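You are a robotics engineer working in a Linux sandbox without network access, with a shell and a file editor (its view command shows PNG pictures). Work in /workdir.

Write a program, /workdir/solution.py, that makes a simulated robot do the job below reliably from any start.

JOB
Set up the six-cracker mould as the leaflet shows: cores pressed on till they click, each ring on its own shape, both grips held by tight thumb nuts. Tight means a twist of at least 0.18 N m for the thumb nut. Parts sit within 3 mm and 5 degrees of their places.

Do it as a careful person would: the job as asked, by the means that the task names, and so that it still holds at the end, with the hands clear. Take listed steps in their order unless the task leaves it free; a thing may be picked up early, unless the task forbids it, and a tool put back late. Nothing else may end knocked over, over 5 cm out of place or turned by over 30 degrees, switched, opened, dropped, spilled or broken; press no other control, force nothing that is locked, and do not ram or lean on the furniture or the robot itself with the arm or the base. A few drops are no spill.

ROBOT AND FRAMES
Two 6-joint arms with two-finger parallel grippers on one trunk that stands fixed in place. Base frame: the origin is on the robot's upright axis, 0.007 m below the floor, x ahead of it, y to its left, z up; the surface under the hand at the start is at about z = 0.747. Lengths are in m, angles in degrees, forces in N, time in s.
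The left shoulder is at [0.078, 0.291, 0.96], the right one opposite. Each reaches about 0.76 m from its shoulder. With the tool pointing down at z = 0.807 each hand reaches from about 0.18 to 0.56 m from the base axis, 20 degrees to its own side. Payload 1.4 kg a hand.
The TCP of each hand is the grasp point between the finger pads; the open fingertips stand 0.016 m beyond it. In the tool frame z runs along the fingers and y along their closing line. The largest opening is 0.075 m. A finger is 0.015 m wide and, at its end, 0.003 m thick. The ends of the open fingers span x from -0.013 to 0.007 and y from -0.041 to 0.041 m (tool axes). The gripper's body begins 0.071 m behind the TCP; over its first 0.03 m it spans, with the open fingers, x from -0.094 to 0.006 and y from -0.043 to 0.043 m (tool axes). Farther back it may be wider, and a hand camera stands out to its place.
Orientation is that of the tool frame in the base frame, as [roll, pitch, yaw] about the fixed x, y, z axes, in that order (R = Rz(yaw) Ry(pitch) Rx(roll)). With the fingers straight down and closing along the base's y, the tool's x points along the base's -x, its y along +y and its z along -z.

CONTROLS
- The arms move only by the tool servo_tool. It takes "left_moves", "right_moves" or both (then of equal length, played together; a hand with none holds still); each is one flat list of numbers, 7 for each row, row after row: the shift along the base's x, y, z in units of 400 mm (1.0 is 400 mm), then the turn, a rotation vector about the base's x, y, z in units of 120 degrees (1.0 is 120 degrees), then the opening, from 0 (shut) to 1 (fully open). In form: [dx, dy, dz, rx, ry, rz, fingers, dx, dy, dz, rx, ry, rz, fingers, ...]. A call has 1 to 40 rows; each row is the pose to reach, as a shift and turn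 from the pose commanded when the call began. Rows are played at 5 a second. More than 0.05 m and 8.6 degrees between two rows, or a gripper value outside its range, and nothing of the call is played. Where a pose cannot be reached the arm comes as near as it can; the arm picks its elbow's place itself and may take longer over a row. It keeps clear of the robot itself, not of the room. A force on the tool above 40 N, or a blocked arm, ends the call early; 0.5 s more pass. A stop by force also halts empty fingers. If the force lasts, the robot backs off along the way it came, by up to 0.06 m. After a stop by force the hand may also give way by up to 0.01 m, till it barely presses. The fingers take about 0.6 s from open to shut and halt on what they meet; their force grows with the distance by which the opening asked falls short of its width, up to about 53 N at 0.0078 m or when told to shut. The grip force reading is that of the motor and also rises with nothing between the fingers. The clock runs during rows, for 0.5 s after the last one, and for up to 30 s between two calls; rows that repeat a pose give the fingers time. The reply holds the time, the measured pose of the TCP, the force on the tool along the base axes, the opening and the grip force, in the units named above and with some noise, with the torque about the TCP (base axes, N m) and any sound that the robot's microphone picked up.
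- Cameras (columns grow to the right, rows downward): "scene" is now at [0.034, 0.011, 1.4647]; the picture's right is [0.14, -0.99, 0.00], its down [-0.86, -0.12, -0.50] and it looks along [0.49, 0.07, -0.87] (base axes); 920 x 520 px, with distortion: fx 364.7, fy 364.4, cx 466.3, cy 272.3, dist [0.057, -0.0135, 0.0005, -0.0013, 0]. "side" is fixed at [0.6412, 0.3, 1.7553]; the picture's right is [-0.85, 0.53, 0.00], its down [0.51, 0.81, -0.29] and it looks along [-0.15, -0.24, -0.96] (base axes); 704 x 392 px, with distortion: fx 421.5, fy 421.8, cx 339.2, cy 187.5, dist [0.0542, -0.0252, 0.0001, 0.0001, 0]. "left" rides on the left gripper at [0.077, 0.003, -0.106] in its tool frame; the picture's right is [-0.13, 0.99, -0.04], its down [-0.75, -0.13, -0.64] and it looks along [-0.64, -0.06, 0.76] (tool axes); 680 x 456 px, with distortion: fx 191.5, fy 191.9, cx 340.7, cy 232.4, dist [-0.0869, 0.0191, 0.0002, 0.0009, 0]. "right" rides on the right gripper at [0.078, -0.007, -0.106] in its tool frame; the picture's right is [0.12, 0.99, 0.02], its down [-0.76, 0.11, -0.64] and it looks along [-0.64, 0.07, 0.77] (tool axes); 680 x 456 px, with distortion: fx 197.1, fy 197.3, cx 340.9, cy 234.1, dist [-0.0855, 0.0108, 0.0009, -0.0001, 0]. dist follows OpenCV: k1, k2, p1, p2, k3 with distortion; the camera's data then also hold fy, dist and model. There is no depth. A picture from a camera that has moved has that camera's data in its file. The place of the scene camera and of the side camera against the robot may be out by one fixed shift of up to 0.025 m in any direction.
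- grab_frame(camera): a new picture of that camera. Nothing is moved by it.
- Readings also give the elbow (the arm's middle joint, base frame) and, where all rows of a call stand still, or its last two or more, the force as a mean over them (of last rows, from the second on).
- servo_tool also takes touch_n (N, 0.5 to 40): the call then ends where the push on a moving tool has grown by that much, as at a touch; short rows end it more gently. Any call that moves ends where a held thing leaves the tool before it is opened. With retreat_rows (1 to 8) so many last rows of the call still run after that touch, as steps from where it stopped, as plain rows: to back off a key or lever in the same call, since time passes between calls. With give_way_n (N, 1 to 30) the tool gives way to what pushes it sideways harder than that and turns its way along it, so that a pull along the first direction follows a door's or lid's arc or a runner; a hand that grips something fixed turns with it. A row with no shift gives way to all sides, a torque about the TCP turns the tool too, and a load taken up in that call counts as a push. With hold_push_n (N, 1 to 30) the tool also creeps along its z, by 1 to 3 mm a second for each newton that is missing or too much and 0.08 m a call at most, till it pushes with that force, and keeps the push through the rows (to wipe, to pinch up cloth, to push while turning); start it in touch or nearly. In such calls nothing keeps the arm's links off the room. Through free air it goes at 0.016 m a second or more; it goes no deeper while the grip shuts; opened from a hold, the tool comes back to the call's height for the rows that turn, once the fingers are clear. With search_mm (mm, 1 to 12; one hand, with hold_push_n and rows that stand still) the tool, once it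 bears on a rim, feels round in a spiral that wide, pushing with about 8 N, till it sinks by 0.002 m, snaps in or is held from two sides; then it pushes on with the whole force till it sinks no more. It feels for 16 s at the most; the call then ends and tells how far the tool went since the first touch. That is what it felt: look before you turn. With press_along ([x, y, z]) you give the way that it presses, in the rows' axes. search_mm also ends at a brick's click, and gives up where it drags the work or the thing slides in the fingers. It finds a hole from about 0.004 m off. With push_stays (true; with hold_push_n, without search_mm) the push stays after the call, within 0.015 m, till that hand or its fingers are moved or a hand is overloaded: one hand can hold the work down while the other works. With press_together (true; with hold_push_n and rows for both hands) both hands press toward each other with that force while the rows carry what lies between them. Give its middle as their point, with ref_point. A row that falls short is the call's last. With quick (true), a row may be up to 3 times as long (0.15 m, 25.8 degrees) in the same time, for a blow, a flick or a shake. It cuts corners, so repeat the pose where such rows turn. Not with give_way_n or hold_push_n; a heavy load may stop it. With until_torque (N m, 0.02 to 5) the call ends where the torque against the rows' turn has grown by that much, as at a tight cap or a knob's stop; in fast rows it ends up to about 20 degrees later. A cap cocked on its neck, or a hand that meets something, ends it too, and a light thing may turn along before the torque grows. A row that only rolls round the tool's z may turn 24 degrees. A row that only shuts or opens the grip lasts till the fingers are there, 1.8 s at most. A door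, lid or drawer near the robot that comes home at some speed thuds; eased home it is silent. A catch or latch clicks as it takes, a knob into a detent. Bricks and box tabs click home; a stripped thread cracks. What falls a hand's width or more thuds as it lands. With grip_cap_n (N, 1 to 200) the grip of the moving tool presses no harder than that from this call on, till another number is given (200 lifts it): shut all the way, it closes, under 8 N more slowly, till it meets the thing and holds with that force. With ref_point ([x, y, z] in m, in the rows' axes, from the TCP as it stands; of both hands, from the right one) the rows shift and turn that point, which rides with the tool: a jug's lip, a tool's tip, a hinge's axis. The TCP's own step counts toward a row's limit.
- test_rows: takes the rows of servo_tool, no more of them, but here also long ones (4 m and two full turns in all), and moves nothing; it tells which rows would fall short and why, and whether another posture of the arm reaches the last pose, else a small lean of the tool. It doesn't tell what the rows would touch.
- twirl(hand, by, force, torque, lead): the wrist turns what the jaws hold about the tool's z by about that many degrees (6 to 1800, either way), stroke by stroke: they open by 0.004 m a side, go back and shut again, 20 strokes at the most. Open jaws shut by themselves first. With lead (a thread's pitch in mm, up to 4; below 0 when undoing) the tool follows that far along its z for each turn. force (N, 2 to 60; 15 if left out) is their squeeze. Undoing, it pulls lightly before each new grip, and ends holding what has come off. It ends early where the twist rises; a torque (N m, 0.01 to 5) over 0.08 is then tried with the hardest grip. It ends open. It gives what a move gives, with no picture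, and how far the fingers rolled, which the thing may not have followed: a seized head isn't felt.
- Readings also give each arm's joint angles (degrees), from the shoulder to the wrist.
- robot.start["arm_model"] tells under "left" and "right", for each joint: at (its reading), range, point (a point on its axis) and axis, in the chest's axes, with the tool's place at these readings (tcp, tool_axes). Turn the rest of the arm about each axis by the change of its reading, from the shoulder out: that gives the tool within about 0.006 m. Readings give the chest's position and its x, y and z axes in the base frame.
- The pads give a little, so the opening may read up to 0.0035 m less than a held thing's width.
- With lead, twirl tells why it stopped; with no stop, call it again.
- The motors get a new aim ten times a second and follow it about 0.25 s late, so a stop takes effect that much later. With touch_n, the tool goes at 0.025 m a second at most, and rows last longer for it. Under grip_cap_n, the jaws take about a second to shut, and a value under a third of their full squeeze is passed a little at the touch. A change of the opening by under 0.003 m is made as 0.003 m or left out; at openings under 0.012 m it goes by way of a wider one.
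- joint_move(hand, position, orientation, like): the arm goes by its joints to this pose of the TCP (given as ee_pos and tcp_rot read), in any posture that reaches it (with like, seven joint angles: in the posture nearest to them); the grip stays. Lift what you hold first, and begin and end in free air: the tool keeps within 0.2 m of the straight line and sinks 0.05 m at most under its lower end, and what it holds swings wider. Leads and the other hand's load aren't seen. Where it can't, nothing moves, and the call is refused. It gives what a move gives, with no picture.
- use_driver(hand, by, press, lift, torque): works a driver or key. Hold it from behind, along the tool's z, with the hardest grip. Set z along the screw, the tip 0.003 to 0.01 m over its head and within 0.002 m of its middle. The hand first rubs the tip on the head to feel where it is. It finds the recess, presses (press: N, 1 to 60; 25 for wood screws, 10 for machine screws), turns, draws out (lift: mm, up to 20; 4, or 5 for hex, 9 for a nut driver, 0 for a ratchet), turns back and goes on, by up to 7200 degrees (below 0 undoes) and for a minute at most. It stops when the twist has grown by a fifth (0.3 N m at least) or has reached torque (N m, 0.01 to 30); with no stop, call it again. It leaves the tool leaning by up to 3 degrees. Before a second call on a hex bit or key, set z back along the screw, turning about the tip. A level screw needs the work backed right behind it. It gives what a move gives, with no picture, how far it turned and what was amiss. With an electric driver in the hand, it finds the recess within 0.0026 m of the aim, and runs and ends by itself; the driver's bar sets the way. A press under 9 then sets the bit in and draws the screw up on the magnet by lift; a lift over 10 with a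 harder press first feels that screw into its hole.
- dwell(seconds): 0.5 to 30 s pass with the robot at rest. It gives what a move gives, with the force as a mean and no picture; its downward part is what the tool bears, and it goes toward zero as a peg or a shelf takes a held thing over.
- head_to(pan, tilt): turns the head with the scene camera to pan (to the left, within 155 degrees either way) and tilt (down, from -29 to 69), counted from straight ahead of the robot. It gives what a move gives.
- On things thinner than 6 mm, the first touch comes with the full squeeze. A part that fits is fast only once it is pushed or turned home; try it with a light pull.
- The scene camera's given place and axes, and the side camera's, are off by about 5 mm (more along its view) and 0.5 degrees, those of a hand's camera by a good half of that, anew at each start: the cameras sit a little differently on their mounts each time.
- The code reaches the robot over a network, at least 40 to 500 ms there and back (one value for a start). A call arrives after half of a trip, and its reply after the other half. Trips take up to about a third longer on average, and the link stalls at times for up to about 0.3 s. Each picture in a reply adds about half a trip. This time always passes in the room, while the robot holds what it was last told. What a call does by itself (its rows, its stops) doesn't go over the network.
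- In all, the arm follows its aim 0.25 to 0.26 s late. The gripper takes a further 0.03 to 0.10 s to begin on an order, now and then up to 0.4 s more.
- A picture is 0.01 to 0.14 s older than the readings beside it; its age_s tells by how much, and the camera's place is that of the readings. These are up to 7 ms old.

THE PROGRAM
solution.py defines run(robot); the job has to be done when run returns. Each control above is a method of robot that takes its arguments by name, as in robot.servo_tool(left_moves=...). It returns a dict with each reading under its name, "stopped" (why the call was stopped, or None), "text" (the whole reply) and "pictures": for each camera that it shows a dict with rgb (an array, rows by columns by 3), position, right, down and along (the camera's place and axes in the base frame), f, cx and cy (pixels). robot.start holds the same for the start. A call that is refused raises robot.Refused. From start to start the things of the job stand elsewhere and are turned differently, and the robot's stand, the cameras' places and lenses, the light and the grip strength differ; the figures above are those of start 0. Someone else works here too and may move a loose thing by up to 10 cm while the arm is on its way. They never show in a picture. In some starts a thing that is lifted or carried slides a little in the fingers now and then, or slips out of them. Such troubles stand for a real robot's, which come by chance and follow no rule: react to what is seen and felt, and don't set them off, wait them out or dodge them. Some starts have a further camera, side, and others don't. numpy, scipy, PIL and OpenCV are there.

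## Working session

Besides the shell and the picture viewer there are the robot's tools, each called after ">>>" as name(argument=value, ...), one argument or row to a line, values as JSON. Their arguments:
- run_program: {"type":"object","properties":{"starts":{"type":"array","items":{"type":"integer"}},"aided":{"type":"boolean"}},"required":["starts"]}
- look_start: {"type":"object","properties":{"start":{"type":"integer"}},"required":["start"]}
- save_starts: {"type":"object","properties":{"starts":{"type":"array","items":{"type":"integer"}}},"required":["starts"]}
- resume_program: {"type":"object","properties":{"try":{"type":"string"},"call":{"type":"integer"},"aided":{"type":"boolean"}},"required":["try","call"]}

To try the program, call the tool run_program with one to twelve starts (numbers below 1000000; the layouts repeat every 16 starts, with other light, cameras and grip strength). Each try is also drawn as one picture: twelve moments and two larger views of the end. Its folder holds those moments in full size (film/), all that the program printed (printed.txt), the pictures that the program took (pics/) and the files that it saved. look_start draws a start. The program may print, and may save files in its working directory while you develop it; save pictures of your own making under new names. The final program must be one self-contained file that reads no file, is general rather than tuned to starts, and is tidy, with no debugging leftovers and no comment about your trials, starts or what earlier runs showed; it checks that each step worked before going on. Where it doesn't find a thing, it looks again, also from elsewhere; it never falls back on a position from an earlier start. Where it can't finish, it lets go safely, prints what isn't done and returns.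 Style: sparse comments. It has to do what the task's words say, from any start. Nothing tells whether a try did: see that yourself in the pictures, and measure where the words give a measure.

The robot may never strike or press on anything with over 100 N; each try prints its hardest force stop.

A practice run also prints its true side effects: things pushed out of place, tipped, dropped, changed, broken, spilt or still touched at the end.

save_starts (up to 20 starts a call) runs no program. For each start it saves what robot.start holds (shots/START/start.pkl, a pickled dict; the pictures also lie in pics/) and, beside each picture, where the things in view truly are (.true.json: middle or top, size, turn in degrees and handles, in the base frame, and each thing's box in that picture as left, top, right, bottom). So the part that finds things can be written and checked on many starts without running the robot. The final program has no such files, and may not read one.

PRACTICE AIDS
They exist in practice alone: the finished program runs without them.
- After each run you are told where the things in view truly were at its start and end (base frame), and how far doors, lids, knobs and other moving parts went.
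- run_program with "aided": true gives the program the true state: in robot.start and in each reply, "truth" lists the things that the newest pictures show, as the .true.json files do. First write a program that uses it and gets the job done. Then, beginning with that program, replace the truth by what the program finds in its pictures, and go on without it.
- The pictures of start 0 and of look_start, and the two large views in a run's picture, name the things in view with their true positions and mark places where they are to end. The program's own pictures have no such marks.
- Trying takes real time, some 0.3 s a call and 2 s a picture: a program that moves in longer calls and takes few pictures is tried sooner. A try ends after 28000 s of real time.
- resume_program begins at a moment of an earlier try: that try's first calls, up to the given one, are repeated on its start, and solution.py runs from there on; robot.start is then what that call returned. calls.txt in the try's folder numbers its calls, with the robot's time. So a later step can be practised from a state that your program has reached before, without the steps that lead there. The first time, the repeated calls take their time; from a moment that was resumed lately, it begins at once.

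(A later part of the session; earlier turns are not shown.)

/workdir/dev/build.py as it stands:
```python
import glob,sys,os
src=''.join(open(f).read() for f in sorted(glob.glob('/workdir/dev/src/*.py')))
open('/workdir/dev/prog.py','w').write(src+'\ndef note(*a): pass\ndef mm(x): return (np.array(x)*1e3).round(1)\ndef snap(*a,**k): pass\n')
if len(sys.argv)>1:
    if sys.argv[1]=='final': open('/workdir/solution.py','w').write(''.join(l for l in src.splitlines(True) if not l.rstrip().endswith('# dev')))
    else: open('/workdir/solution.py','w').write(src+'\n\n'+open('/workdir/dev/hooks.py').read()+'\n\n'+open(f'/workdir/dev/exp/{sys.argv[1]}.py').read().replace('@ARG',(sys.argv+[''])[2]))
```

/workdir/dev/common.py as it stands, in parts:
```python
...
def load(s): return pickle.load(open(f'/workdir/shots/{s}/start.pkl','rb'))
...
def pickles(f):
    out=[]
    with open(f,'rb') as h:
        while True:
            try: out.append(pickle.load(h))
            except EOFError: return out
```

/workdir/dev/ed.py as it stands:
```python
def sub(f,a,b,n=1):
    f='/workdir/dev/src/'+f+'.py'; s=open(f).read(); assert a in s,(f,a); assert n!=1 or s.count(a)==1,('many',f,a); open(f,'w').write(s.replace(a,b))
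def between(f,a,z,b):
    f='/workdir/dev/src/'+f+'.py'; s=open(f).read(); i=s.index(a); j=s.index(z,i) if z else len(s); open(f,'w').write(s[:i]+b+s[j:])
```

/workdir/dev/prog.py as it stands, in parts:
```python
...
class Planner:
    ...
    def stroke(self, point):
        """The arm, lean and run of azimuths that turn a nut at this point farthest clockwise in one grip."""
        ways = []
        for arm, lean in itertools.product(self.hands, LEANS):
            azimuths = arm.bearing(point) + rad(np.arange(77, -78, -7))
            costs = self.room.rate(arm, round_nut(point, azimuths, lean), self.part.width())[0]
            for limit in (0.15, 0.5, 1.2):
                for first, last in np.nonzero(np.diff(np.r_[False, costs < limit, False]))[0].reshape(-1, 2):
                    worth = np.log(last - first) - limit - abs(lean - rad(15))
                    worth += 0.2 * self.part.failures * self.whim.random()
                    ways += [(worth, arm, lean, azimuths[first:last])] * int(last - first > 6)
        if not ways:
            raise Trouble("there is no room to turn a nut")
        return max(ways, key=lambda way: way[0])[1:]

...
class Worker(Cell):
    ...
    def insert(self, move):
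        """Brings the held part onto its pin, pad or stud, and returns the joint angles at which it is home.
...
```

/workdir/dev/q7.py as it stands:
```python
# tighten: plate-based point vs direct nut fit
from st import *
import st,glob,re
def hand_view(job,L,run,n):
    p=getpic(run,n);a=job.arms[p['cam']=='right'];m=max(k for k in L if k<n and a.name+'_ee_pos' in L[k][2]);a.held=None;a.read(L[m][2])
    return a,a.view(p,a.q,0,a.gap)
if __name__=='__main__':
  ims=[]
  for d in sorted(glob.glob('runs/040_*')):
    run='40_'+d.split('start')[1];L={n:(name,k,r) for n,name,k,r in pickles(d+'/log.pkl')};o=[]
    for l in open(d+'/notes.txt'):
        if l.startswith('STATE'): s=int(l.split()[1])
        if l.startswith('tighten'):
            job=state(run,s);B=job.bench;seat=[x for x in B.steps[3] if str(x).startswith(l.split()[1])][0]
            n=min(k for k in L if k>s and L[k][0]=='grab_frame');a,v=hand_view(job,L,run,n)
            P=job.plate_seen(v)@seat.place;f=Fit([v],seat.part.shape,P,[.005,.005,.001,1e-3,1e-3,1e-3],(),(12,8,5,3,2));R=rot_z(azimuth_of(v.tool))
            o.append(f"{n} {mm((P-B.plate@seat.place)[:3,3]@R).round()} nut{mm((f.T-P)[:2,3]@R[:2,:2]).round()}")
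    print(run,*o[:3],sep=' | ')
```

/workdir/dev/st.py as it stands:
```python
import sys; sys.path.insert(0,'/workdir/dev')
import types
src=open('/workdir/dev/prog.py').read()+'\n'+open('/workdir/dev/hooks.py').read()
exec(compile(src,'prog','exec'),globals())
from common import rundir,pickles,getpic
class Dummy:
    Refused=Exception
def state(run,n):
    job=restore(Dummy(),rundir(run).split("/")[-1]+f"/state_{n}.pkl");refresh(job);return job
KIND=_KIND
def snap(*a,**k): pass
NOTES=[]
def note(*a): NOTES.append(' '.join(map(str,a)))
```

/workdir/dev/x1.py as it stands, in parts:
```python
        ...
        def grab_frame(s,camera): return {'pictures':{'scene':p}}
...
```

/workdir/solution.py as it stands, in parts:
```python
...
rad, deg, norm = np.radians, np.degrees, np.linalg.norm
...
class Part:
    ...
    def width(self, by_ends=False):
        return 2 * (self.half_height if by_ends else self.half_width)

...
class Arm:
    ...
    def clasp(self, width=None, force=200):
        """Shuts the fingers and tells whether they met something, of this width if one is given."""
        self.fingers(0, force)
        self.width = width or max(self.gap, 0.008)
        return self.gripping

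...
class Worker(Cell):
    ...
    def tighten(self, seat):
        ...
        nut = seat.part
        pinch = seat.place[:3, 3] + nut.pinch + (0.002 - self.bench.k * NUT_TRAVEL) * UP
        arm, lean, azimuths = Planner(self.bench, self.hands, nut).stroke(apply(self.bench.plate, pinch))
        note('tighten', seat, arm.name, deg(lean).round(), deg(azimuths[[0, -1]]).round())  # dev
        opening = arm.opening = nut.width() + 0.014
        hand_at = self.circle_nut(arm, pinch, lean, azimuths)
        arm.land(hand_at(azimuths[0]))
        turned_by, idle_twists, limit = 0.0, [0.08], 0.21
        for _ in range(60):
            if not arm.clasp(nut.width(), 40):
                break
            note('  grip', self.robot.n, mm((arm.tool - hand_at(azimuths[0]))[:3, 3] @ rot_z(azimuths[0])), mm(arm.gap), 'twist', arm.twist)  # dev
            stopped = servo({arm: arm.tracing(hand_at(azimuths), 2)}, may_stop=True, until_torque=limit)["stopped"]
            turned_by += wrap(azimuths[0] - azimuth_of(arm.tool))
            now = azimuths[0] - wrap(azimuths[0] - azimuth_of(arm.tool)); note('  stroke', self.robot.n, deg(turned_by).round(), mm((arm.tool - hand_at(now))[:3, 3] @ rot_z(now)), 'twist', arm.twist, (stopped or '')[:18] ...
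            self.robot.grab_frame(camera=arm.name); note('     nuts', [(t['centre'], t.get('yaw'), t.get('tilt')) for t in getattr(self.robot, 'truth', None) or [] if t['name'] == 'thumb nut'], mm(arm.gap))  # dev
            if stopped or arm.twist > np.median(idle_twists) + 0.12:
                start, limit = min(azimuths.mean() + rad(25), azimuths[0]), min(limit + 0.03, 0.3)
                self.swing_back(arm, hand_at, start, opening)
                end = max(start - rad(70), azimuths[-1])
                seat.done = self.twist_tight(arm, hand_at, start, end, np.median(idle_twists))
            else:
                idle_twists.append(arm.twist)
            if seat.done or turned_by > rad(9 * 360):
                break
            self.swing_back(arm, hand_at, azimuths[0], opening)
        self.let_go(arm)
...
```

```bash
cd /workdir; grep -n "FIRM_TWIST\|NUT_TRAVEL" dev/src/*.py | cut -c1-200; ls dev/exp
```

```text
dev/src/c_parts.py:12:BOARD_THICKNESS, NUT_TRAVEL = 0.009, 0.005
dev/src/c_parts.py:13:FIRM_TWIST = 0.28  # beyond the joints' friction: well over the 0.18 N m asked for
dev/src/i_handling.py:265:        pinch = seat.place[:3, 3] + nut.pinch + (0.002 - self.bench.k * NUT_TRAVEL) * UP
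dev/src/i_handling.py:315:            if np.mean(twists[-2:]) > FIRM_TWIST or (len(twists) > 6 and max(twists[-3:]) < 0.06):
dev/src/i_handling.py:318:        return np.mean(twists[-2:]) > FIRM_TWIST
base.txt
body.py
body2.py
core1.py
core2.py
data.py
drag.py
drag1.py
drag2.py
drops.py
full.py
hand.py
load.py
nut1.py
rim.py
settle.py
```

```bash
cd /workdir && python3 - <<'EOF'
import glob,re
rows=[]
for f in sorted(glob.glob('runs/0[3-6]*/notes.txt')):
    cur=None
    for l in open(f):
        if l.startswith('tighten'):
            cur=[f.split('/')[1].replace('start',''),l.split('nut')[1].strip(),[],None];rows.append(cur)
        elif cur and l.startswith('  stroke'):
            cur[3]=(l.split()[2], 'S' if 'stopped' in l else 'e')
        elif cur and l.startswith('  twists'):
            cur[2].append(cur[3][0][:-2]+cur[3][1]+' '+re.sub(r'\s+',' ',l[9:].split(']')[0].replace('0.','.'))+']')
print(len(rows))
for r in rows[-75:]: print(r[0],r[1],' | '.join(r[2])[-120:] or r[3])
EOF
```

```text
159
041_114 left 15.0 [ 79. -75.] 2117S [. .16 .27 .21 .41]
041_114 left 15.0 [117. -37.] 2121S [. .23 .23 .16 .25 .34]
041_118 left 15.0 [ 63. -91.] 2616e [. .28 .47]
041_118 right 35.0 [ 92. -48.] 2655e [. .23 .43]
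041_119 left 15.0 [ 63. -91.] 2481S [. .22 .4 ]
041_119 right 25.0 [ 90. -50.] 2517e [. .07 .15 .29 .27 .34]
041_120 right 15.0 [ 79. -75.] 2459e [. .07 .11 .17 .31 .39]
041_120 left 40.0 [ 31. -95.] 2638e [. .09 .04 .13 .29 .37]
041_121 right 15.0 [ 92. -62.] 2448S [. .24 .35]
041_121 left 15.0 [ 59. -95.] 923S [ . -.01 . -.03 -.01 . . ] | 2461e [. .31 .43]
041_122 right 15.0 [ 87. -67.] 1937S [. .18 .3 .43]
041_122 left 30.0 [ 37. -89.] 2008e [. .21 .09 .11 .18 .38 .44]
041_123 left 15.0 [ 70. -84.] 1556S [ . .01 -.02 -.05 -.02 .01 .01] | 1863e [. .24 .38]
041_123 right 40.0 [ 93. -33.] 1884e [. .21 .45]
041_124 right 15.0 [ 84. -70.] 2615e [. .23 .43]
041_124 left 35.0 [ 27. -85.] 2452e [. .02 .17 .17 .21 .23 .35]
041_126 left 15.0 [ 68. -86.] 1257S [ . .02 .02 . .03 -.03 -.02] | 2392S [. .1 .17 .35 .41]
041_126 right 30.0 [ 81. -31.] 2458e [. .31 .42]
042_128 left 20.0 [ 61. -93.] 1411S [ . .01 -.01 .02 .03 -.01 . ] | 1917S [. .34 .43]
042_128 right 15.0 [100. -54.] 1931S [. .27 .35]
042_130 left 15.0 [ 80. -74.] 1724S [ . .01 -.01 .03 . -.02 -.02] | 2098S [. .24 .18 .18 .23 .29 .38]
042_130 left 15.0 [117. -37.] 2129S [. .27 .3 ]
042_131 left 15.0 [ 62. -92.] 2080S [. .27 .34]
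042_131 right 35.0 [ 93. -47.] 1683S [ . -.03 -.01 -.03 -.03 -.03 -.04] | 2102e [. .28 .5 ]
042_132 left 25.0 [ 64. -90.] 1842e [. .2 .22 .27 .36]
042_132 right 15.0 [102. -52.] 1817S [. .185 .245 .195 .245 .335]
042_133 right 35.0 [ 78. -34.] 2346e [ . -.01 .05 .21 .3 .36]
042_133 left 15.0 [ 66. -88.] 2318S [. .21 .46]
042_135 left 15.0 [ 63. -91.] 2455S [. .08 .2 .24 .32 .37]
042_135 right 30.0 [ 90. -50.] 2511e [. .39 .46]
042_136 right 15.0 [ 79. -75.] 2460e [. .07 .15 .19 .39]
042_136 left 35.0 [ 24. -88.] 2567e [. .14 .12 .44 .4 ]
042_137 right 15.0 [ 92. -62.] 475S [ . .02 .01 -.02 -.01 .01 .02] | 1725S [. .02 . . .04 . .01] | 2493e [. .13 .3 .4 ]
042_137 left 20.0 [ 59. -95.] 2456e [. .14 .05 .14 .21 .31 .37]
042_140 right 15.0 [ 83. -71.] 2460e [. .21 .4 ]
042_140 left 40.0 [ 33. -93.] 2639e [. .35 .2 .22 .06 .32 .32]
042_141 right 15.0 [ 62. -92.] 2077S [. .37 .43]
042_141 right 15.0 [101. -53.] 175S [ . .025 .005 -.025 .005 -.035 -.005] | 2066S [. .3 .38]
042_142 left 15.0 [ 68. -86.] 2382S [. .19 .35 .37]
042_142 right 30.0 [ 81. -31.] 2458e [. .22 .28 .2 .14 .18 .26 .32]
042_143 right 15.0 [ 94. -60.] 1981S [. .24 .29 .17 .11 .07 .22 .36]
042_143 left 30.0 [ 53. -87.] 1954e [. .25 .47]
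047_150 left 15.0 [ 63. -91.] 2625S [. .25 .32]
047_150 right 30.0 [ 85. -41.] 2639e [. .44 .39]
047_152 right 15.0 [ 79. -75.] 2440S [. .26 .35]
047_152 left 35.0 [ 24. -88.] 2453e [. .3 .26 .33]
047_168 right 15.0 [ 79. -75.] 2461e [. .1 .15 .23 .29 .48]
047_168 left 35.0 [ 24. -88.] 2457e [. .23 .41]
051_184 right 15.0 [ 79. -75.] 2539S [. .33 .44]
051_184 left 35.0 [ 24. -88.] 2442S [. .09 .12 .22 .31 .45]
054_201 right 15.0 [ 92. -62.] 2452S [. .27 .38]
055_203 left 15.0 [ 70. -84.] 1809S [. .17 .3 .39]
056_194 left 15.0 [117. -37.] 2126S [. .16 .05 .17 .24 .3 .41]
056_194 left 15.0 [ 79. -75.] 2141S [. .25 .45]
056_198 right 35.0 [ 92. -48.] 2658e [. .33 .3 ]
056_198 left 15.0 [ 63. -91.] 2579S [. .28 .39]
056_203 left 15.0 [ 70. -84.] 1808S [. .27 .4 ]
056_203 right 40.0 [ 93. -33.] 1885e [. .22 .25 .17 .07 .1 .22 .29 .4 ]
057_192 left 20.0 [ 61. -93.] 1919S [. .28 .43]
057_192 right 15.0 [100. -54.] 1928S [. .21 .3 .38]
057_193 left 15.0 [ 63. -91.] 945S [ . -.01 .02 .03 -.02 . . ] | 1894S [. .16 .32 .4 ]
057_193 right 25.0 [ 84. -42.] 1886e [. .18 .32 .32]
057_197 right 40.0 [ 85. -41.] 2264e [. .12 .32 .22 .3 .28]
057_197 left 20.0 [ 66. -88.] 2286S [. .33 .37]
057_204 right 15.0 [ 83. -71.] 2461e [. .26 .36]
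057_204 left 35.0 [ 26. -86.] 2449S [. .19 .19 .16 .25 .25 .35]
057_205 right 15.0 [ 63. -91.] 2070S [. .28 .25 .21 .12 .26 .34]
057_205 right 15.0 [101. -53.] 2070S [. .215 .315 .385]
057_206 left 15.0 [ 68. -86.] 2396S [. .09 .25 .3 .45]
057_206 right 40.0 [ 88. -38.] 2390e [. .2 .44]
058_193 right 25.0 [ 84. -42.] 1884e [. .21 .32 .36]
063_214 left 15.0 [ 63. -91.] 2607S [. .21 .23 .33 .38]
063_214 right 35.0 [ 92. -48.] 2940e [. .24 .22 .11 .08 .1 .09 .39 .42]
063_232 right 15.0 [ 79. -75.] 2455S [. .17 .28 .41]
063_232 left 35.0 [ 24. -88.] 2453e [. .18 .26 .12 .18 . .17 .19 .31 .36]
```

```bash
cd /workdir && sed -n '/^class Job/,$p' dev/final_v20.py
```

```text
class Job(Worker):
    """Decides what to do next."""

    busy = None

    def wanted_draw(self):
        """How far the board has to be drawn up to bring the seats and the rings within easy reach."""
        bench = self.bench
        places = [(seat.kind, apply(bench.plate, seat.place[:3, 3])) for seat in bench.seats if seat.small]
        places += [(part.kind, part.middle) for part in bench.loose if part.kind in SIDES]
        for draw in np.arange(0, LONGEST_DRAW, 0.005):
            if all(min(arm.distance(X - draw * bench.plate[:3, 0]) for arm in self.hands) < EASY_REACH[kind]
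                   for kind, X in places):
                return draw
        return LONGEST_DRAW

    def deliver(self, part, seats, shunned=None):
        """Brings a part into one of the seats by as many moves as that needs; with no seats, just out of the way."""
        self.busy = part
        for _ in range(5):
            if not part.inspected:
                self.inspect(part)
            planner = Planner(self.bench, self.hands, part, shunned)
            level = part.upright and not (part.leaning or part.guesses or self.bench.over_plate(part.middle))
            move = planner.to_seat(seats) if level else NO_MOVE
            if move.cost > 3:
                detour = planner.to_spot(seats)
                move = cheapest([move, detour._replace(cost=detour.cost + 1.5)])
            if move.cost == np.inf:
                return False
            self.take(move)
            if move.seat:
                self.put_in(move)
                return True
            self.set_down(move.arm, move.place)
            if not seats:
                return True
        raise Trouble(f"a {part} does not get to its place")

    def make_room(self, part):
        """Moves one of a part's neighbours away from it; tells whether there was one that could be moved."""
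        gaps = {other: other.distance(part.middle) for other in self.bench.loose if other is not part}
        neighbours = [other for other in sorted(gaps, key=gaps.get) if gaps[other] < part.half_width + 0.04]
        return any(self.deliver(other, [], part) for other in neighbours)

    def beyond_reach(self, part):
        return part.kind in SIDES and all(
            arm.distance(part.middle) > 0.6 and arm.spare(grasps(part, part.T, LEANS)).max() < rad(3)
            for arm in self.hands)

    def draw_board(self, draw):
        """Secures a part that might fall off the table or stay behind; once there is none, draws the board up."""
        bench = self.bench
        parts = [part for part in bench.loose if bench.on_brink(part.middle, part.lying)]
        ahead = [part for part in parts if bench.inset(part.middle) < 0]
        parts = [part for part in parts if part in ahead or part.failures < 3]
        parts.sort(key=lambda part: (part.failures, bench.inset(part.middle)))
        if any(self.deliver(part, []) for part in parts) or any(map(self.make_room, parts)):
            return
        if ahead:
            raise Trouble(f"a {ahead[0]} lies in the board's way")
        astride = [part for part in bench.loose if -part.half_width < bench.inset(part.middle) < 0.003]
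        if not any(self.rake(part) for part in astride if part.failures < 3 and self.beyond_reach(part)):
            self.slide_board(bench.drawn - draw)

    def free(self, part):
        """Does something about a part that cannot be taken as it lies; tells whether there was anything to do."""
        arm, self.busy = self.nearest_hand(part.middle), part
        if self.beyond_reach(part):
            return self.rake(part)
        if part.verified:
            may_rake = part.kind in SIDES and not self.bench.over_plate(part.middle)
            return self.make_room(part) or may_rake and self.rake(part) or self.drag(part)
        self.locate(part, [self.look_at(arm, part.middle, height=0.08)], 0.025)
        return True

    def advance(self, step):
        """Does one thing towards a step of the leaflet."""
        bench = self.bench
        for seat in step:
            if seat.part and not seat.finished:
                self.busy = seat.part
                return self.tighten(seat) if seat.kind == "nut" else self.press_again(seat)
        seats = [seat for seat in step if not seat.part]
        fallen = [part for part in bench.loose if part.guesses]
        parts = fallen or [part for part in bench.loose if any(seat.kind == part.kind for seat in seats)]
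        parts.sort(key=lambda p: (p.failures, not bench.on_brink(p.middle, p.lying), p.lying,
                                  self.nearest_hand(p.middle).distance(p.middle)))
        delivered = any(self.deliver(part, [seat for seat in seats if seat.kind == part.kind]) for part in parts)
        if delivered or any(map(self.free, parts)):
            return None
        bench.phantoms = []
        self.sweep()
        raise Trouble(f"no part for the {seats[0]} can be had")

    def attempt(self, action, *arguments):
        """Tries an action and tells whether it worked; after a failure the hands are brought clear."""
        self.busy = None
        try:
            action(*arguments)
        except (*FAILURES, self.robot.Refused) as trouble:
            self.setbacks += 1
            if self.busy:
                self.busy.failures += 1
                self.busy.disturb()
            for part in [arm.held for arm in self.arms] + [self.busy]:
                if part and not part.seat:
                    self.bench.lost = self.bench.lost or part.kind
            if self.setbacks > MOST_SETBACKS:
                raise
            print(f"Trying again: {trouble}")
            self.attempt(self.recover)
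            return False
        return True

    def insist(self, action):
        while not self.attempt(action):
            continue
        self.setbacks = 0

    def work(self, until, action, argument):
        """Looks the bench over and does one more thing, until the goal is met."""
        for _ in range(MOST_ROUNDS):
            if until():
                return
            self.attempt(self.survey)
            if self.attempt(action, argument):
                self.setbacks = 0
        raise Trouble("the work makes no headway")

    def put_back(self):
        self.survey()
        if self.bench.drawn > 0.025:
            self.slide_board(self.bench.drawn + 0.005)
            self.survey()
        if self.bench.drawn > 0.035:
            raise Trouble("the board is not back in its place")

    def prepare(self):
        self.insist(self.get_bearings)
        self.attempt(self.survey)

    def assemble(self):
        bench, draw = self.bench, self.wanted_draw()
        if len(self.hands) > 1:
            self.work(lambda: bench.drawn > draw - 0.028, self.draw_board, draw)
        for _ in range(2):  # the second pass makes good what has been knocked off meanwhile
            for step in bench.steps:
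                self.work(lambda: all(seat.finished for seat in step), self.advance, step)
            self.attempt(self.survey)
        self.insist(self.put_back)

    def withdraw(self):
        for action in [self.recover, self.put_back] * bool(self.bench) + [self.recover, self.overview]:
            with contextlib.suppress(*FAILURES, self.robot.Refused):
                action()


def run(robot):
    job = Job(robot)
    try:
        job.prepare()
        job.assemble()
    except (*FAILURES, robot.Refused) as trouble:
        print(f"Stopping: {trouble}")
        job.withdraw()
    undone = [str(seat) for seat in (job.bench.seats if job.bench else sum(leaflet_steps(1), [])) if not seat.done]
    print("Not done: " + ", ".join(undone) if undone else "The mould is set up.")
```

```bash
cd /workdir && cat > dev/e92.py <<'EOF'
from ed import *
sub('i_handling','''        for _ in range(60):
            if not arm.clasp(nut.width(), 40):
''','''        for stroke in range(60):
            if not arm.clasp(nut.width(), 40):
''')
sub('i_handling','''            if stopped or arm.twist > np.median(idle_twists) + 0.12:
                start, limit = min(azimuths.mean() + rad(25), azimuths[0]), min(limit + 0.03, 0.3)
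''','''            # The fingers can slide round a seated nut unfelt, so one that may be down is also tried now and then.
            may_be_down = nut.failures or turned_by > rad(5 * 360)
            if stopped or arm.twist > np.median(idle_twists) + 0.12 or (may_be_down and stroke % 3 == 0):
                start, limit = min(azimuths.mean() + rad(25), azimuths[0]), min(limit + 0.03 * bool(stopped), 0.3)
''')
EOF
python3 dev/e92.py; sed -n '/^def save/,/^def run/p' solution.py | head -40; grep -B3 "^tighten" runs/063_start232/notes.txt runs/063_start214/notes.txt | cut -c1-120; sed -n '778,790p' runs/062_start232/calls.txt
```

```text
def save(job, label=''):
    r = job.robot; r.dwell(seconds=0.5)
    B = job.bench; keep = B.backdrop; B.backdrop = None if keep is None else keep.astype(np.uint8)
    with open(f'state_{r.n}.pkl', 'wb') as f: _P(f).dump(job)
    B.backdrop = keep
    note('STATE', r.n, label)
def restore(robot, path):
    class U(_pk.Unpickler):
        def persistent_load(s, i): return robot if i == '#robot' else globals()[i]
    robot.n = int(path.split('_')[-1][:-4])
    return U(open('/workdir/runs/' + path, 'rb')).load()
def mm(x): return (np.array(x) * 1e3).round(1)
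_R = [None]
def snap(view, items, label, half=None):
    try:
        pts = [view.project(apply(T, outline(view, shape, T, gap=2.0)[0])) for shape, T in items]
        al = np.vstack(pts); H, W = view.blind.shape; al = al[(al[:, 0] > 0) & (al[:, 0] < W) & (al[:, 1] > 0) & (al[:, 1] < H)]
        c = (al.min(0) + al.max(0)) / 2 if len(al) else np.array([W, H]) / 2
        h = int(half or (max(np.ptp(al, axis=0).max() * 0.55 + 15, 36) if len(al) else 200)); S = 480 if half else 240
        x0, y0 = int(c[0]) - h, int(c[1]) - h; k = S / (2 * h)
        im = np.pad(view.rgb[..., ::-1].astype(np.uint8), ((600, 600), (600, 600), (0, 0)))[y0 + 600:y0 + 2 * h + 600, x0 + 600:x0 + 2 * h + 600]
        im = cv2.resize(im, (S, S), interpolation=cv2.INTER_CUBIC)
        for u in (al - [x0, y0] + .5) * k - .5: cv2.circle(im, tuple((u * 16).astype(int)), 8, (255, 255, 0), -1, cv2.LINE_AA, 4)
        n = _R[0].n; cv2.putText(im, f'{n} {label}', (3, 14), 0, 0.45, (0, 255, 0), 1, cv2.LINE_AA)
        _os.makedirs('snaps', exist_ok=True); i = len(_os.listdir('snaps'))
        cv2.imwrite(f'snaps/{i:04d}_{n}_{label.split()[0]}.jpg', im, [cv2.IMWRITE_JPEG_QUALITY, 88])
    except Exception as e: note('snap failed', e)
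_KIND = {'mould core': 'core', 'thumb nut': 'nut', 'wooden grip': 'grip', 'round ring': 'yellow', 'square ring': 'green', 'six-sided ring': 'pink'}
def audit(cell):
    T = [t for t in cell.robot.truth or [] if t['name'] in _KIND]; B = cell.bench; pairs = []
    for t in T:
        c = [p for p in B.parts if p.kind == _KIND[t['name']]]
        if c: pairs.append((t, min(c, key=lambda p: norm(p.middle - t['centre']))))
    if not pairs: return
    d = np.median([p.middle - t['centre'] for t, p in pairs], 0); out = []; used = []
    for t in T:
        c = [p for p in B.parts if p.kind == _KIND[t['name']] and p not in used and norm(p.middle - d - t['centre']) < 0.014]
        if c: used.append(min(c, key=lambda p: norm(p.middle - d - t['centre'])))
        else: out.append(f"MISSED {_KIND[t['name']]} {t['centre']} t{t['tilt']}")
    out += [f'EXTRA {p.kind} {p.middle.round(3)}' for p in B.loose if p not in used]
runs/063_start232/notes.txt-  confirm 696 right nut [0.2 0.3 1.6] tilt 0.9 merit 0.77
runs/063_start232/notes.txt-plate [-0.1  0.1  0.  -0.  -0.  -0.5] 0.73
runs/063_start232/notes.txt-STATE 699 6 6 2 0
runs/063_start232/notes.txt:tighten right nut right 15.0 [ 79. -75.]
--
runs/063_start232/notes.txt-plate [-0.1 -0.1  0.  -0.  -0.   0.2] 0.72
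runs/063_start232/notes.txt-snap failed need at least one array to concatenate
runs/063_start232/notes.txt-STATE 852 6 6 2 1
runs/063_start232/notes.txt:tighten left nut left 35.0 [ 24. -88.]
--
runs/063_start214/notes.txt-  confirm 535 left nut [ 0.2 -0.2  1.6] tilt 0.7 merit 0.84
runs/063_start214/notes.txt-plate [-0.  -0.   0.   0.   0.   0.2] 0.83
runs/063_start214/notes.txt-STATE 538 6 6 2 0
runs/063_start214/notes.txt:tighten left nut left 15.0 [ 63. -91.]
--
runs/063_start214/notes.txt-plate [-0. -0.  0.  0.  0. -0.] 0.83
runs/063_start214/notes.txt-snap failed need at least one array to concatenate
runs/063_start214/notes.txt-STATE 694 6 6 2 1
runs/063_start214/notes.txt:tighten right nut right 35.0 [ 92. -48.]
778 1428.1 s servo_tool
779 1429.8 s servo_tool
780 1430.0 s grab_frame
781 1434.3 s servo_tool
782 1434.4 s grab_frame
783 1438.9 s servo_tool
784 1439.1 s grab_frame
785 1442.7 s servo_tool
786 1443.0 s grab_frame
787 1446.6 s servo_tool
788 1446.8 s grab_frame
789 1448.8 s servo_tool
790 1451.0 s servo_tool
```

```bash
cd /workdir && sed -n '1058,1075p' runs/062_start232/calls.txt | tr '\n' ';'; echo; sed -n '978,988p' runs/063_start232/calls.txt | tr '\n' ';'; cat > solution.py <<'EOF'
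def run(robot):
    s = robot.start
    print({k: v for k, v in s.items() if k.startswith("left_") and "elbow" not in k})
    r = robot.grab_frame(camera="left")
    print([t for t in r.get("truth", []) if t["name"] == "thumb nut"])
    robot.grab_frame(camera="scene")
EOF
```

```text
1058 2267.3 s servo_tool;1059 2268.3 s servo_tool;1060 2269.8 s servo_tool;1061 2274.3 s servo_tool;1062 2276.5 s servo_tool;1063 2282.4 s servo_tool;1064 2283.6 s servo_tool;1065 2285.9 s servo_tool;1066 2290.4 s servo_tool;1067 2292.6 s servo_tool;1068 2298.9 s servo_tool;1069 2300.0 s servo_tool;1070 2301.5 s servo_tool;1071 2303.0 s servo_tool;1072 2303.2 s grab_frame;1073 2304.5 s dwell;1074 2305.7 s dwell;1075 2309.8 s servo_tool;
978 1782.8 s servo_tool;979 1787.1 s servo_tool;980 1789.4 s servo_tool;981 1793.9 s servo_tool;982 1794.1 s grab_frame;983 1795.3 s servo_tool;984 1796.8 s servo_tool;985 1801.0 s servo_tool;986 1802.9 s servo_tool;987 1807.8 s servo_tool;988 1808.0 s grab_frame;
```

>>> resume_program(
  try="062_start232",
  call=1066,
  aided=true,
)

```text
start 232: the program ran to its end; ended at 2291 s after 2 calls; force stops 0; side effects: none; picture: runs/064_start232/film.png
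truly, at the start (base frame, m): round ring middle [0.728, 0.065, 0.763], turned -46.0 degrees; six-sided ring middle [0.63, -0.36, 0.763], turned -85.0 degrees; square ring middle [0.581, 0.121, 0.763], turned 152.0 degrees; round ring middle [0.508, -0.363, 0.763], turned 65.0 degrees; six-sided ring middle [0.653, 0.072, 0.763], turned 95.0 degrees; square ring middle [0.694, -0.394, 0.763], turned 58.0 degrees; wooden grip middle [0.515, -0.062, 0.763], turned 98.0 degrees; wooden grip middle [0.514, -0.244, 0.763], turned 91.0 degrees; mould core middle [0.421, -0.003, 0.753], turned -99.0 degrees; mould core middle [0.405, -0.082, 0.753], turned 113.0 degrees; mould core middle [0.435, -0.131, 0.762], turned 28.0 degrees; mould core middle [0.478, -0.139, 0.766], turned 131.0 degrees; mould core middle [0.481, -0.26, 0.762], turned 22.0 degrees; mould core middle [0.45, -0.307, 0.762], turned 28.0 degrees; thumb nut middle [0.427, 0.056, 0.754], turned -147.0 degrees; thumb nut middle [0.44, -0.378, 0.761], turned -8.0 degrees
truly, at the end (base frame, m): round ring middle [0.501, -0.062, 0.779], turned -74.0 degrees; six-sided ring middle [0.495, -0.138, 0.779], turned -95.0 degrees; square ring middle [0.578, -0.069, 0.779], turned 86.0 degrees; round ring middle [0.566, -0.219, 0.779], turned 83.0 degrees; six-sided ring middle [0.572, -0.144, 0.779], turned 26.0 degrees; square ring middle [0.489, -0.214, 0.779], turned 86.0 degrees; wooden grip middle [0.544, 0.001, 0.778], turned 176.0 degrees; wooden grip middle [0.522, -0.282, 0.778], turned -5.0 degrees; mould core middle [0.495, -0.138, 0.788], turned 103.0 degrees; mould core middle [0.501, -0.062, 0.788], turned -142.0 degrees; mould core middle [0.489, -0.213, 0.788], turned -138.0 degrees; mould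 core middle [0.567, -0.219, 0.788], turned 117.0 degrees; mould core middle [0.572, -0.144, 0.788], turned -172.0 degrees; mould core middle [0.578, -0.068, 0.788], turned 161.0 degrees; thumb nut middle [0.544, 0.0, 0.795], turned -61.0 degrees; thumb nut middle [0.523, -0.282, 0.795], turned 75.0 degrees
{'left_ee_pos': [0.537, -0.0109, 0.8176], 'left_tcp_rot': [-175.3, 41.4, -151.8], 'left_contact_force': [-3.2, 3.4, 0.9], 'left_torque': [-0.03, -0.03, -0.03], 'left_finger_gap': 0.0388, 'left_gripper_force': 0.0, 'left_joint angles': [39.7, 59.8, 0.0, 56.3, 40.5, 125.4, 58.5]}
[{'name': 'thumb nut', 'centre': [0.544, 0.0, 0.795], 'size': [0.025, 0.025, 0.015], 'yaw': -61.0, 'tilt': 0, 'foot_top_z': [0.788, 0.803]}, {'name': 'thumb nut', 'centre': [0.523, -0.282, 0.795], 'size': [0.025, 0.025, 0.015], 'yaw': 75.0, 'tilt': 0, 'foot_top_z': [0.788, 0.803]}]
```

```bash
cd /workdir && ls runs/064_start232/pics | tail -6; python3 - <<'EOF'
import cv2,glob,pickle,numpy as np
f=sorted(glob.glob('runs/064_start232/pics/*_left.png'),key=lambda f:int(f.split('/')[-1].split('_')[0]))[-1]
a=cv2.imread(f)[130:280,250:430]
ims=[a]
for n in (982,988):
    p=pickle.load(open(f'runs/063_start232/kept/{n}.pkl','rb'));ims.append(cv2.imdecode(p['rgb'],1)[130:280,250:430,::-1])
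cv2.imwrite('dev/t.png',cv2.resize(np.hstack(ims),None,fx=2,fy=2,interpolation=cv2.INTER_CUBIC))
import sys; sys.path.insert(0,'dev')
from x1 import *
for n,name,k,r in pickles('runs/063_start232/log.pkl'):
    if n in (973,979,980,985,986): print(n,r['left_ee_pos'],r['left_tcp_rot'],r['left_finger_gap'],r['left_gripper_force'])
    if 990<n<1003 and 'left_ee_pos' in r: print(n,r['left_ee_pos'],r['left_finger_gap'],r['left_gripper_force'],r['left_contact_force'],r['left_torque'])
EOF
```

```text
1139_left.json
1139_left.png
1140_scene.json
1140_scene.png
973 [0.54, -0.0074, 0.8151] [-176.3, 36.6, -152.4] 0.0392 0.0
979 [0.5391, -0.0083, 0.8158] [-176.0, 36.3, -152.2] 0.0388 0.0
980 [0.5403, -0.0102, 0.8154] [-175.6, 36.7, -151.7] 0.0234 34.3
985 [0.5397, -0.0082, 0.8156] [-176.2, 36.4, -152.0] 0.0395 0.0
986 [0.5398, -0.0107, 0.816] [-175.6, 36.4, -151.7] 0.0241 34.1
991 [0.5376, -0.0045, 0.8155] 0.0395 0.1 [-4.4, 4.9, 0.9] [-0.05, -0.03, -0.06]
992 [0.5371, -0.0071, 0.8156] 0.0238 58.1 [-2.8, 4.2, -0.3] [-0.07, -0.06, 0.0]
993 [0.539, -0.0051, 0.8165] 0.0238 57.8 [1.2, -1.8, 0.0] [-0.07, 0.06, 0.26]
994 [0.5395, -0.0049, 0.8169] 0.0238 57.7 [7.8, -7.8, -1.0] [0.13, 0.07, 0.34]
995 [0.5399, -0.0047, 0.8166] 0.0238 58.1 [4.0, -2.8, -0.1] [0.01, 0.09, 0.2]
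996 [0.5401, -0.005, 0.8168] 0.0238 58.3 [7.1, -5.3, -1.6] [-0.04, 0.04, 0.26]
997 [0.5406, -0.0045, 0.8166] 0.0234 58.1 [4.4, -2.2, -0.6] [-0.07, 0.04, 0.08]
998 [0.5406, -0.0043, 0.8166] 0.0234 58.0 [3.8, -3.1, -0.6] [-0.03, 0.01, 0.25]
999 [0.5408, -0.0037, 0.8163] 0.0234 57.6 [1.0, -1.0, 0.7] [-0.02, 0.12, 0.27]
1000 [0.5407, -0.0033, 0.816] 0.0234 58.4 [-1.1, 0.9, 0.2] [-0.01, 0.19, 0.39]
1001 [0.5409, -0.0031, 0.8158] 0.0234 58.0 [0.4, -1.9, 0.6] [0.05, 0.12, 0.44]
1002 [0.5409, -0.003, 0.8158] 0.0234 58.1 [0.5, -1.2, 1.6] [0.06, -0.05, 0.11]
```

View /workdir/dev/t.png

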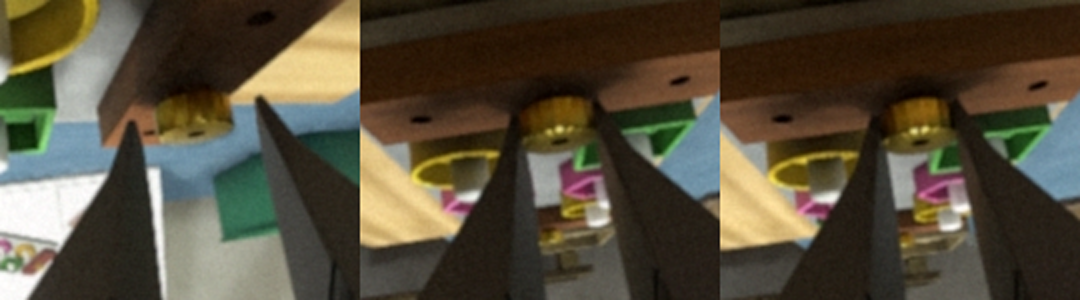

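```bash
cd /workdir && cat > dev/e93.py <<'EOF'
from ed import *
sub('g_plan','''worth = np.log(last - first) - limit - abs(lean - rad(15))
''','''worth = np.log(last - first) - limit - abs(lean - rad(15)) * (1 + self.part.failures)
''')
EOF
python3 dev/e93.py; grep -n "def refresh" -A12 dev/src/*.py dev/*.py 2>/dev/null | head -16 | cut -c1-200; python3 dev/build.py full "{'troubles':8,'state':'063_start232/state_852.pkl','do':'[setattr(s.part,\'failures\',1) for s in B.steps[3] if not s.done]'}" && grep -n 'arg = ' solution.py | cut -c1-300
```

```text
dev/hooks.py:76:def refresh(job):
dev/hooks.py-77-    for p in job.bench.parts:
dev/hooks.py-78-        q = Part(p.kind, job.bench.k, p.T)
dev/hooks.py-79-        for a, b in q.__dict__.items():
dev/hooks.py-80-            if a in ('shape', 'body', 'bulk', 'pinch', 'half_height') or a not in p.__dict__: setattr(p, a, b)
dev/hooks.py-81-    for pal in [job.palette] + [a.palette for a in job.arms]: pal.update()
dev/hooks.py-82-    for a in job.arms: a.errors = np.r_[a.errors, np.zeros(30 - len(a.errors))]; a.__dict__.setdefault('width', 0.075)
dev/hooks.py-83-    job.setbacks, job.whim = 0, np.random.default_rng(0)
dev/hooks.py-84-    job.arms[1].twin, job.arms[0].twin = job.arms; job.bench.__dict__.setdefault('lost', None); job.bench.__dict__.setdefault('searches', 0); b = job.bench.__dict__.get('backdrop'); jo
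dev/hooks.py-85-    job.bench.__dict__.setdefault('home', job.bench.board); job.bench.__dict__.setdefault('strip', 0.04)
dev/hooks.py-86-    for s, t in zip(job.bench.seats, sum(leaflet_steps(job.bench.k), [])):
dev/hooks.py-87-        for a, b in t.__dict__.items():
dev/hooks.py-88-            if a not in ('part', 'done'): setattr(s, a, b)
2697:    robot = Logged(robot, pics=True); t0 = _time.time(); start = int(_os.getcwd().split('start')[-1]); arg = """{'troubles':8,'state':'063_start232/state_852.pkl','do':'[setattr(s.part,\'failures\',1) for s in B.steps[3] if not s.done]'}"""
```

```bash
cd /workdir && python3 dev/build.py full "{'troubles':8,'state':'063_start232/state_852.pkl','do':'for s in B.steps[3]: s.part.failures = 1'}"
```

```text
(no output)
```

>>> resume_program(
  try="062_start232",
  call=921,
  aided=true,
)

```text
start 232: the program ran to its end; ended at 1934 s after 53 calls; force stops 0; side effects: none; picture: runs/065_start232/film.png
truly, at the start (base frame, m): round ring middle [0.728, 0.065, 0.763], turned -46.0 degrees; six-sided ring middle [0.63, -0.36, 0.763], turned -85.0 degrees; square ring middle [0.581, 0.121, 0.763], turned 152.0 degrees; round ring middle [0.508, -0.363, 0.763], turned 65.0 degrees; six-sided ring middle [0.653, 0.072, 0.763], turned 95.0 degrees; square ring middle [0.694, -0.394, 0.763], turned 58.0 degrees; wooden grip middle [0.515, -0.062, 0.763], turned 98.0 degrees; wooden grip middle [0.514, -0.244, 0.763], turned 91.0 degrees; mould core middle [0.421, -0.003, 0.753], turned -99.0 degrees; mould core middle [0.405, -0.082, 0.753], turned 113.0 degrees; mould core middle [0.435, -0.131, 0.762], turned 28.0 degrees; mould core middle [0.478, -0.139, 0.766], turned 131.0 degrees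; mould core middle [0.481, -0.26, 0.762], turned 22.0 degrees; mould core middle [0.45, -0.307, 0.762], turned 28.0 degrees; thumb nut middle [0.427, 0.056, 0.754], turned -147.0 degrees; thumb nut middle [0.44, -0.378, 0.761], turned -8.0 degrees
truly, at the end (base frame, m): round ring middle [0.621, -0.07, 0.779], turned -74.0 degrees; six-sided ring middle [0.615, -0.147, 0.779], turned -94.0 degrees; square ring middle [0.698, -0.077, 0.778], turned 86.0 degrees; round ring middle [0.687, -0.228, 0.778], turned 83.0 degrees; six-sided ring middle [0.693, -0.152, 0.778], turned 27.0 degrees; square ring middle [0.609, -0.222, 0.779], turned 86.0 degrees; wooden grip middle [0.664, -0.007, 0.778], turned 176.0 degrees; wooden grip middle [0.643, -0.291, 0.778], turned -4.0 degrees; mould core middle [0.616, -0.146, 0.788], turned 103.0 degrees; mould core middle [0.621, -0.071, 0.788], turned -142.0 degrees; mould core middle [0.61, -0.222, 0.788], turned -138.0 degrees; mould core middle [0.687, -0.227, 0.788], turned 117.0 degrees; mould core middle [0.693, -0.152, 0.788], turned -172.0 degrees; mould core middle [0.698, -0.077, 0.788], turned 161.0 degrees; thumb nut middle [0.664, -0.008, 0.795], turned -56.0 degrees; thumb nut middle [0.644, -0.29, 0.795], turned 75.0 degrees
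Trying again: a move fell short
```

```bash
cd /workdir && cut -c1-200 runs/065_start232/notes.txt | head -50
```

```text
k 0.972 draw 0.010 board [167.1 302.4] strip 37.0
plate [-2.3 -0.3  0.  -0.   0.  -3.7] 0.7
snap failed need at least one array to concatenate
STATE 854 6 6 2 1
tighten left nut left 30.0 [ 17. -81.]
TROUBLE 855 a move fell short ['advance', 'tighten', 'circle_nut', 'approach', 'route', 'swing', 'servo']
plate [-0.   0.1  0.  -0.   0.  -0.7] 0.73
snap failed need at least one array to concatenate
STATE 861 6 6 2 1
tighten left nut left 30.0 [ 17. -81.]
  circle [[-0.9, -0.6, -0.4], [0.9, 0.4, -0.9], [0.3, 2.4, 0.8]]
  grip 869 [-0.3 -0.6 -0.2] 23.4 twist 0.03
  stroke 870 97.0 [ 0.7  0.4 -1.7] twist 0.27 
     nuts [([0.544, 0.0, 0.795], -56.0, 0), ([0.523, -0.282, 0.795], 75.0, 0)] 23.8
  twists [0.   0.12 0.29 0.5 ] 0.08 []
  confirm 882 left nut [-0.1 -0.2 -4.8] tilt 1.7 merit 0.70
plate [ 0.2  0.1  0.  -0.   0.   1.6] 0.71
snap failed need at least one array to concatenate
plate [-0.2  0.   0.  -0.   0.  -0.4] 0.73
snap failed need at least one array to concatenate
plate [ 0.1  0.   0.  -0.   0.   0.5] 0.73
snap failed need at least one array to concatenate
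  at plate [-0.1 -0.4  0.3]
slide 128.1 left 50.0 34.3 board [ 469.6 -136.4]
  at plate [-0.3  1.7  0. ]
slide 128.1 right 35.0 34.3 board [ 469.6 -136.4]
  gone [122.7  -7.9  -1.8] [[-13.9, 6.0, 7.1], [-15.1, -0.1, 8.9]]
plate [ 5.6 -1.1  0.   0.  -0.  -0.8] 0.74
snap failed need at least one array to concatenate
drawn at end 2.3
END calls 905 t 1933.5 real 175 cpu 5 not done: []
```

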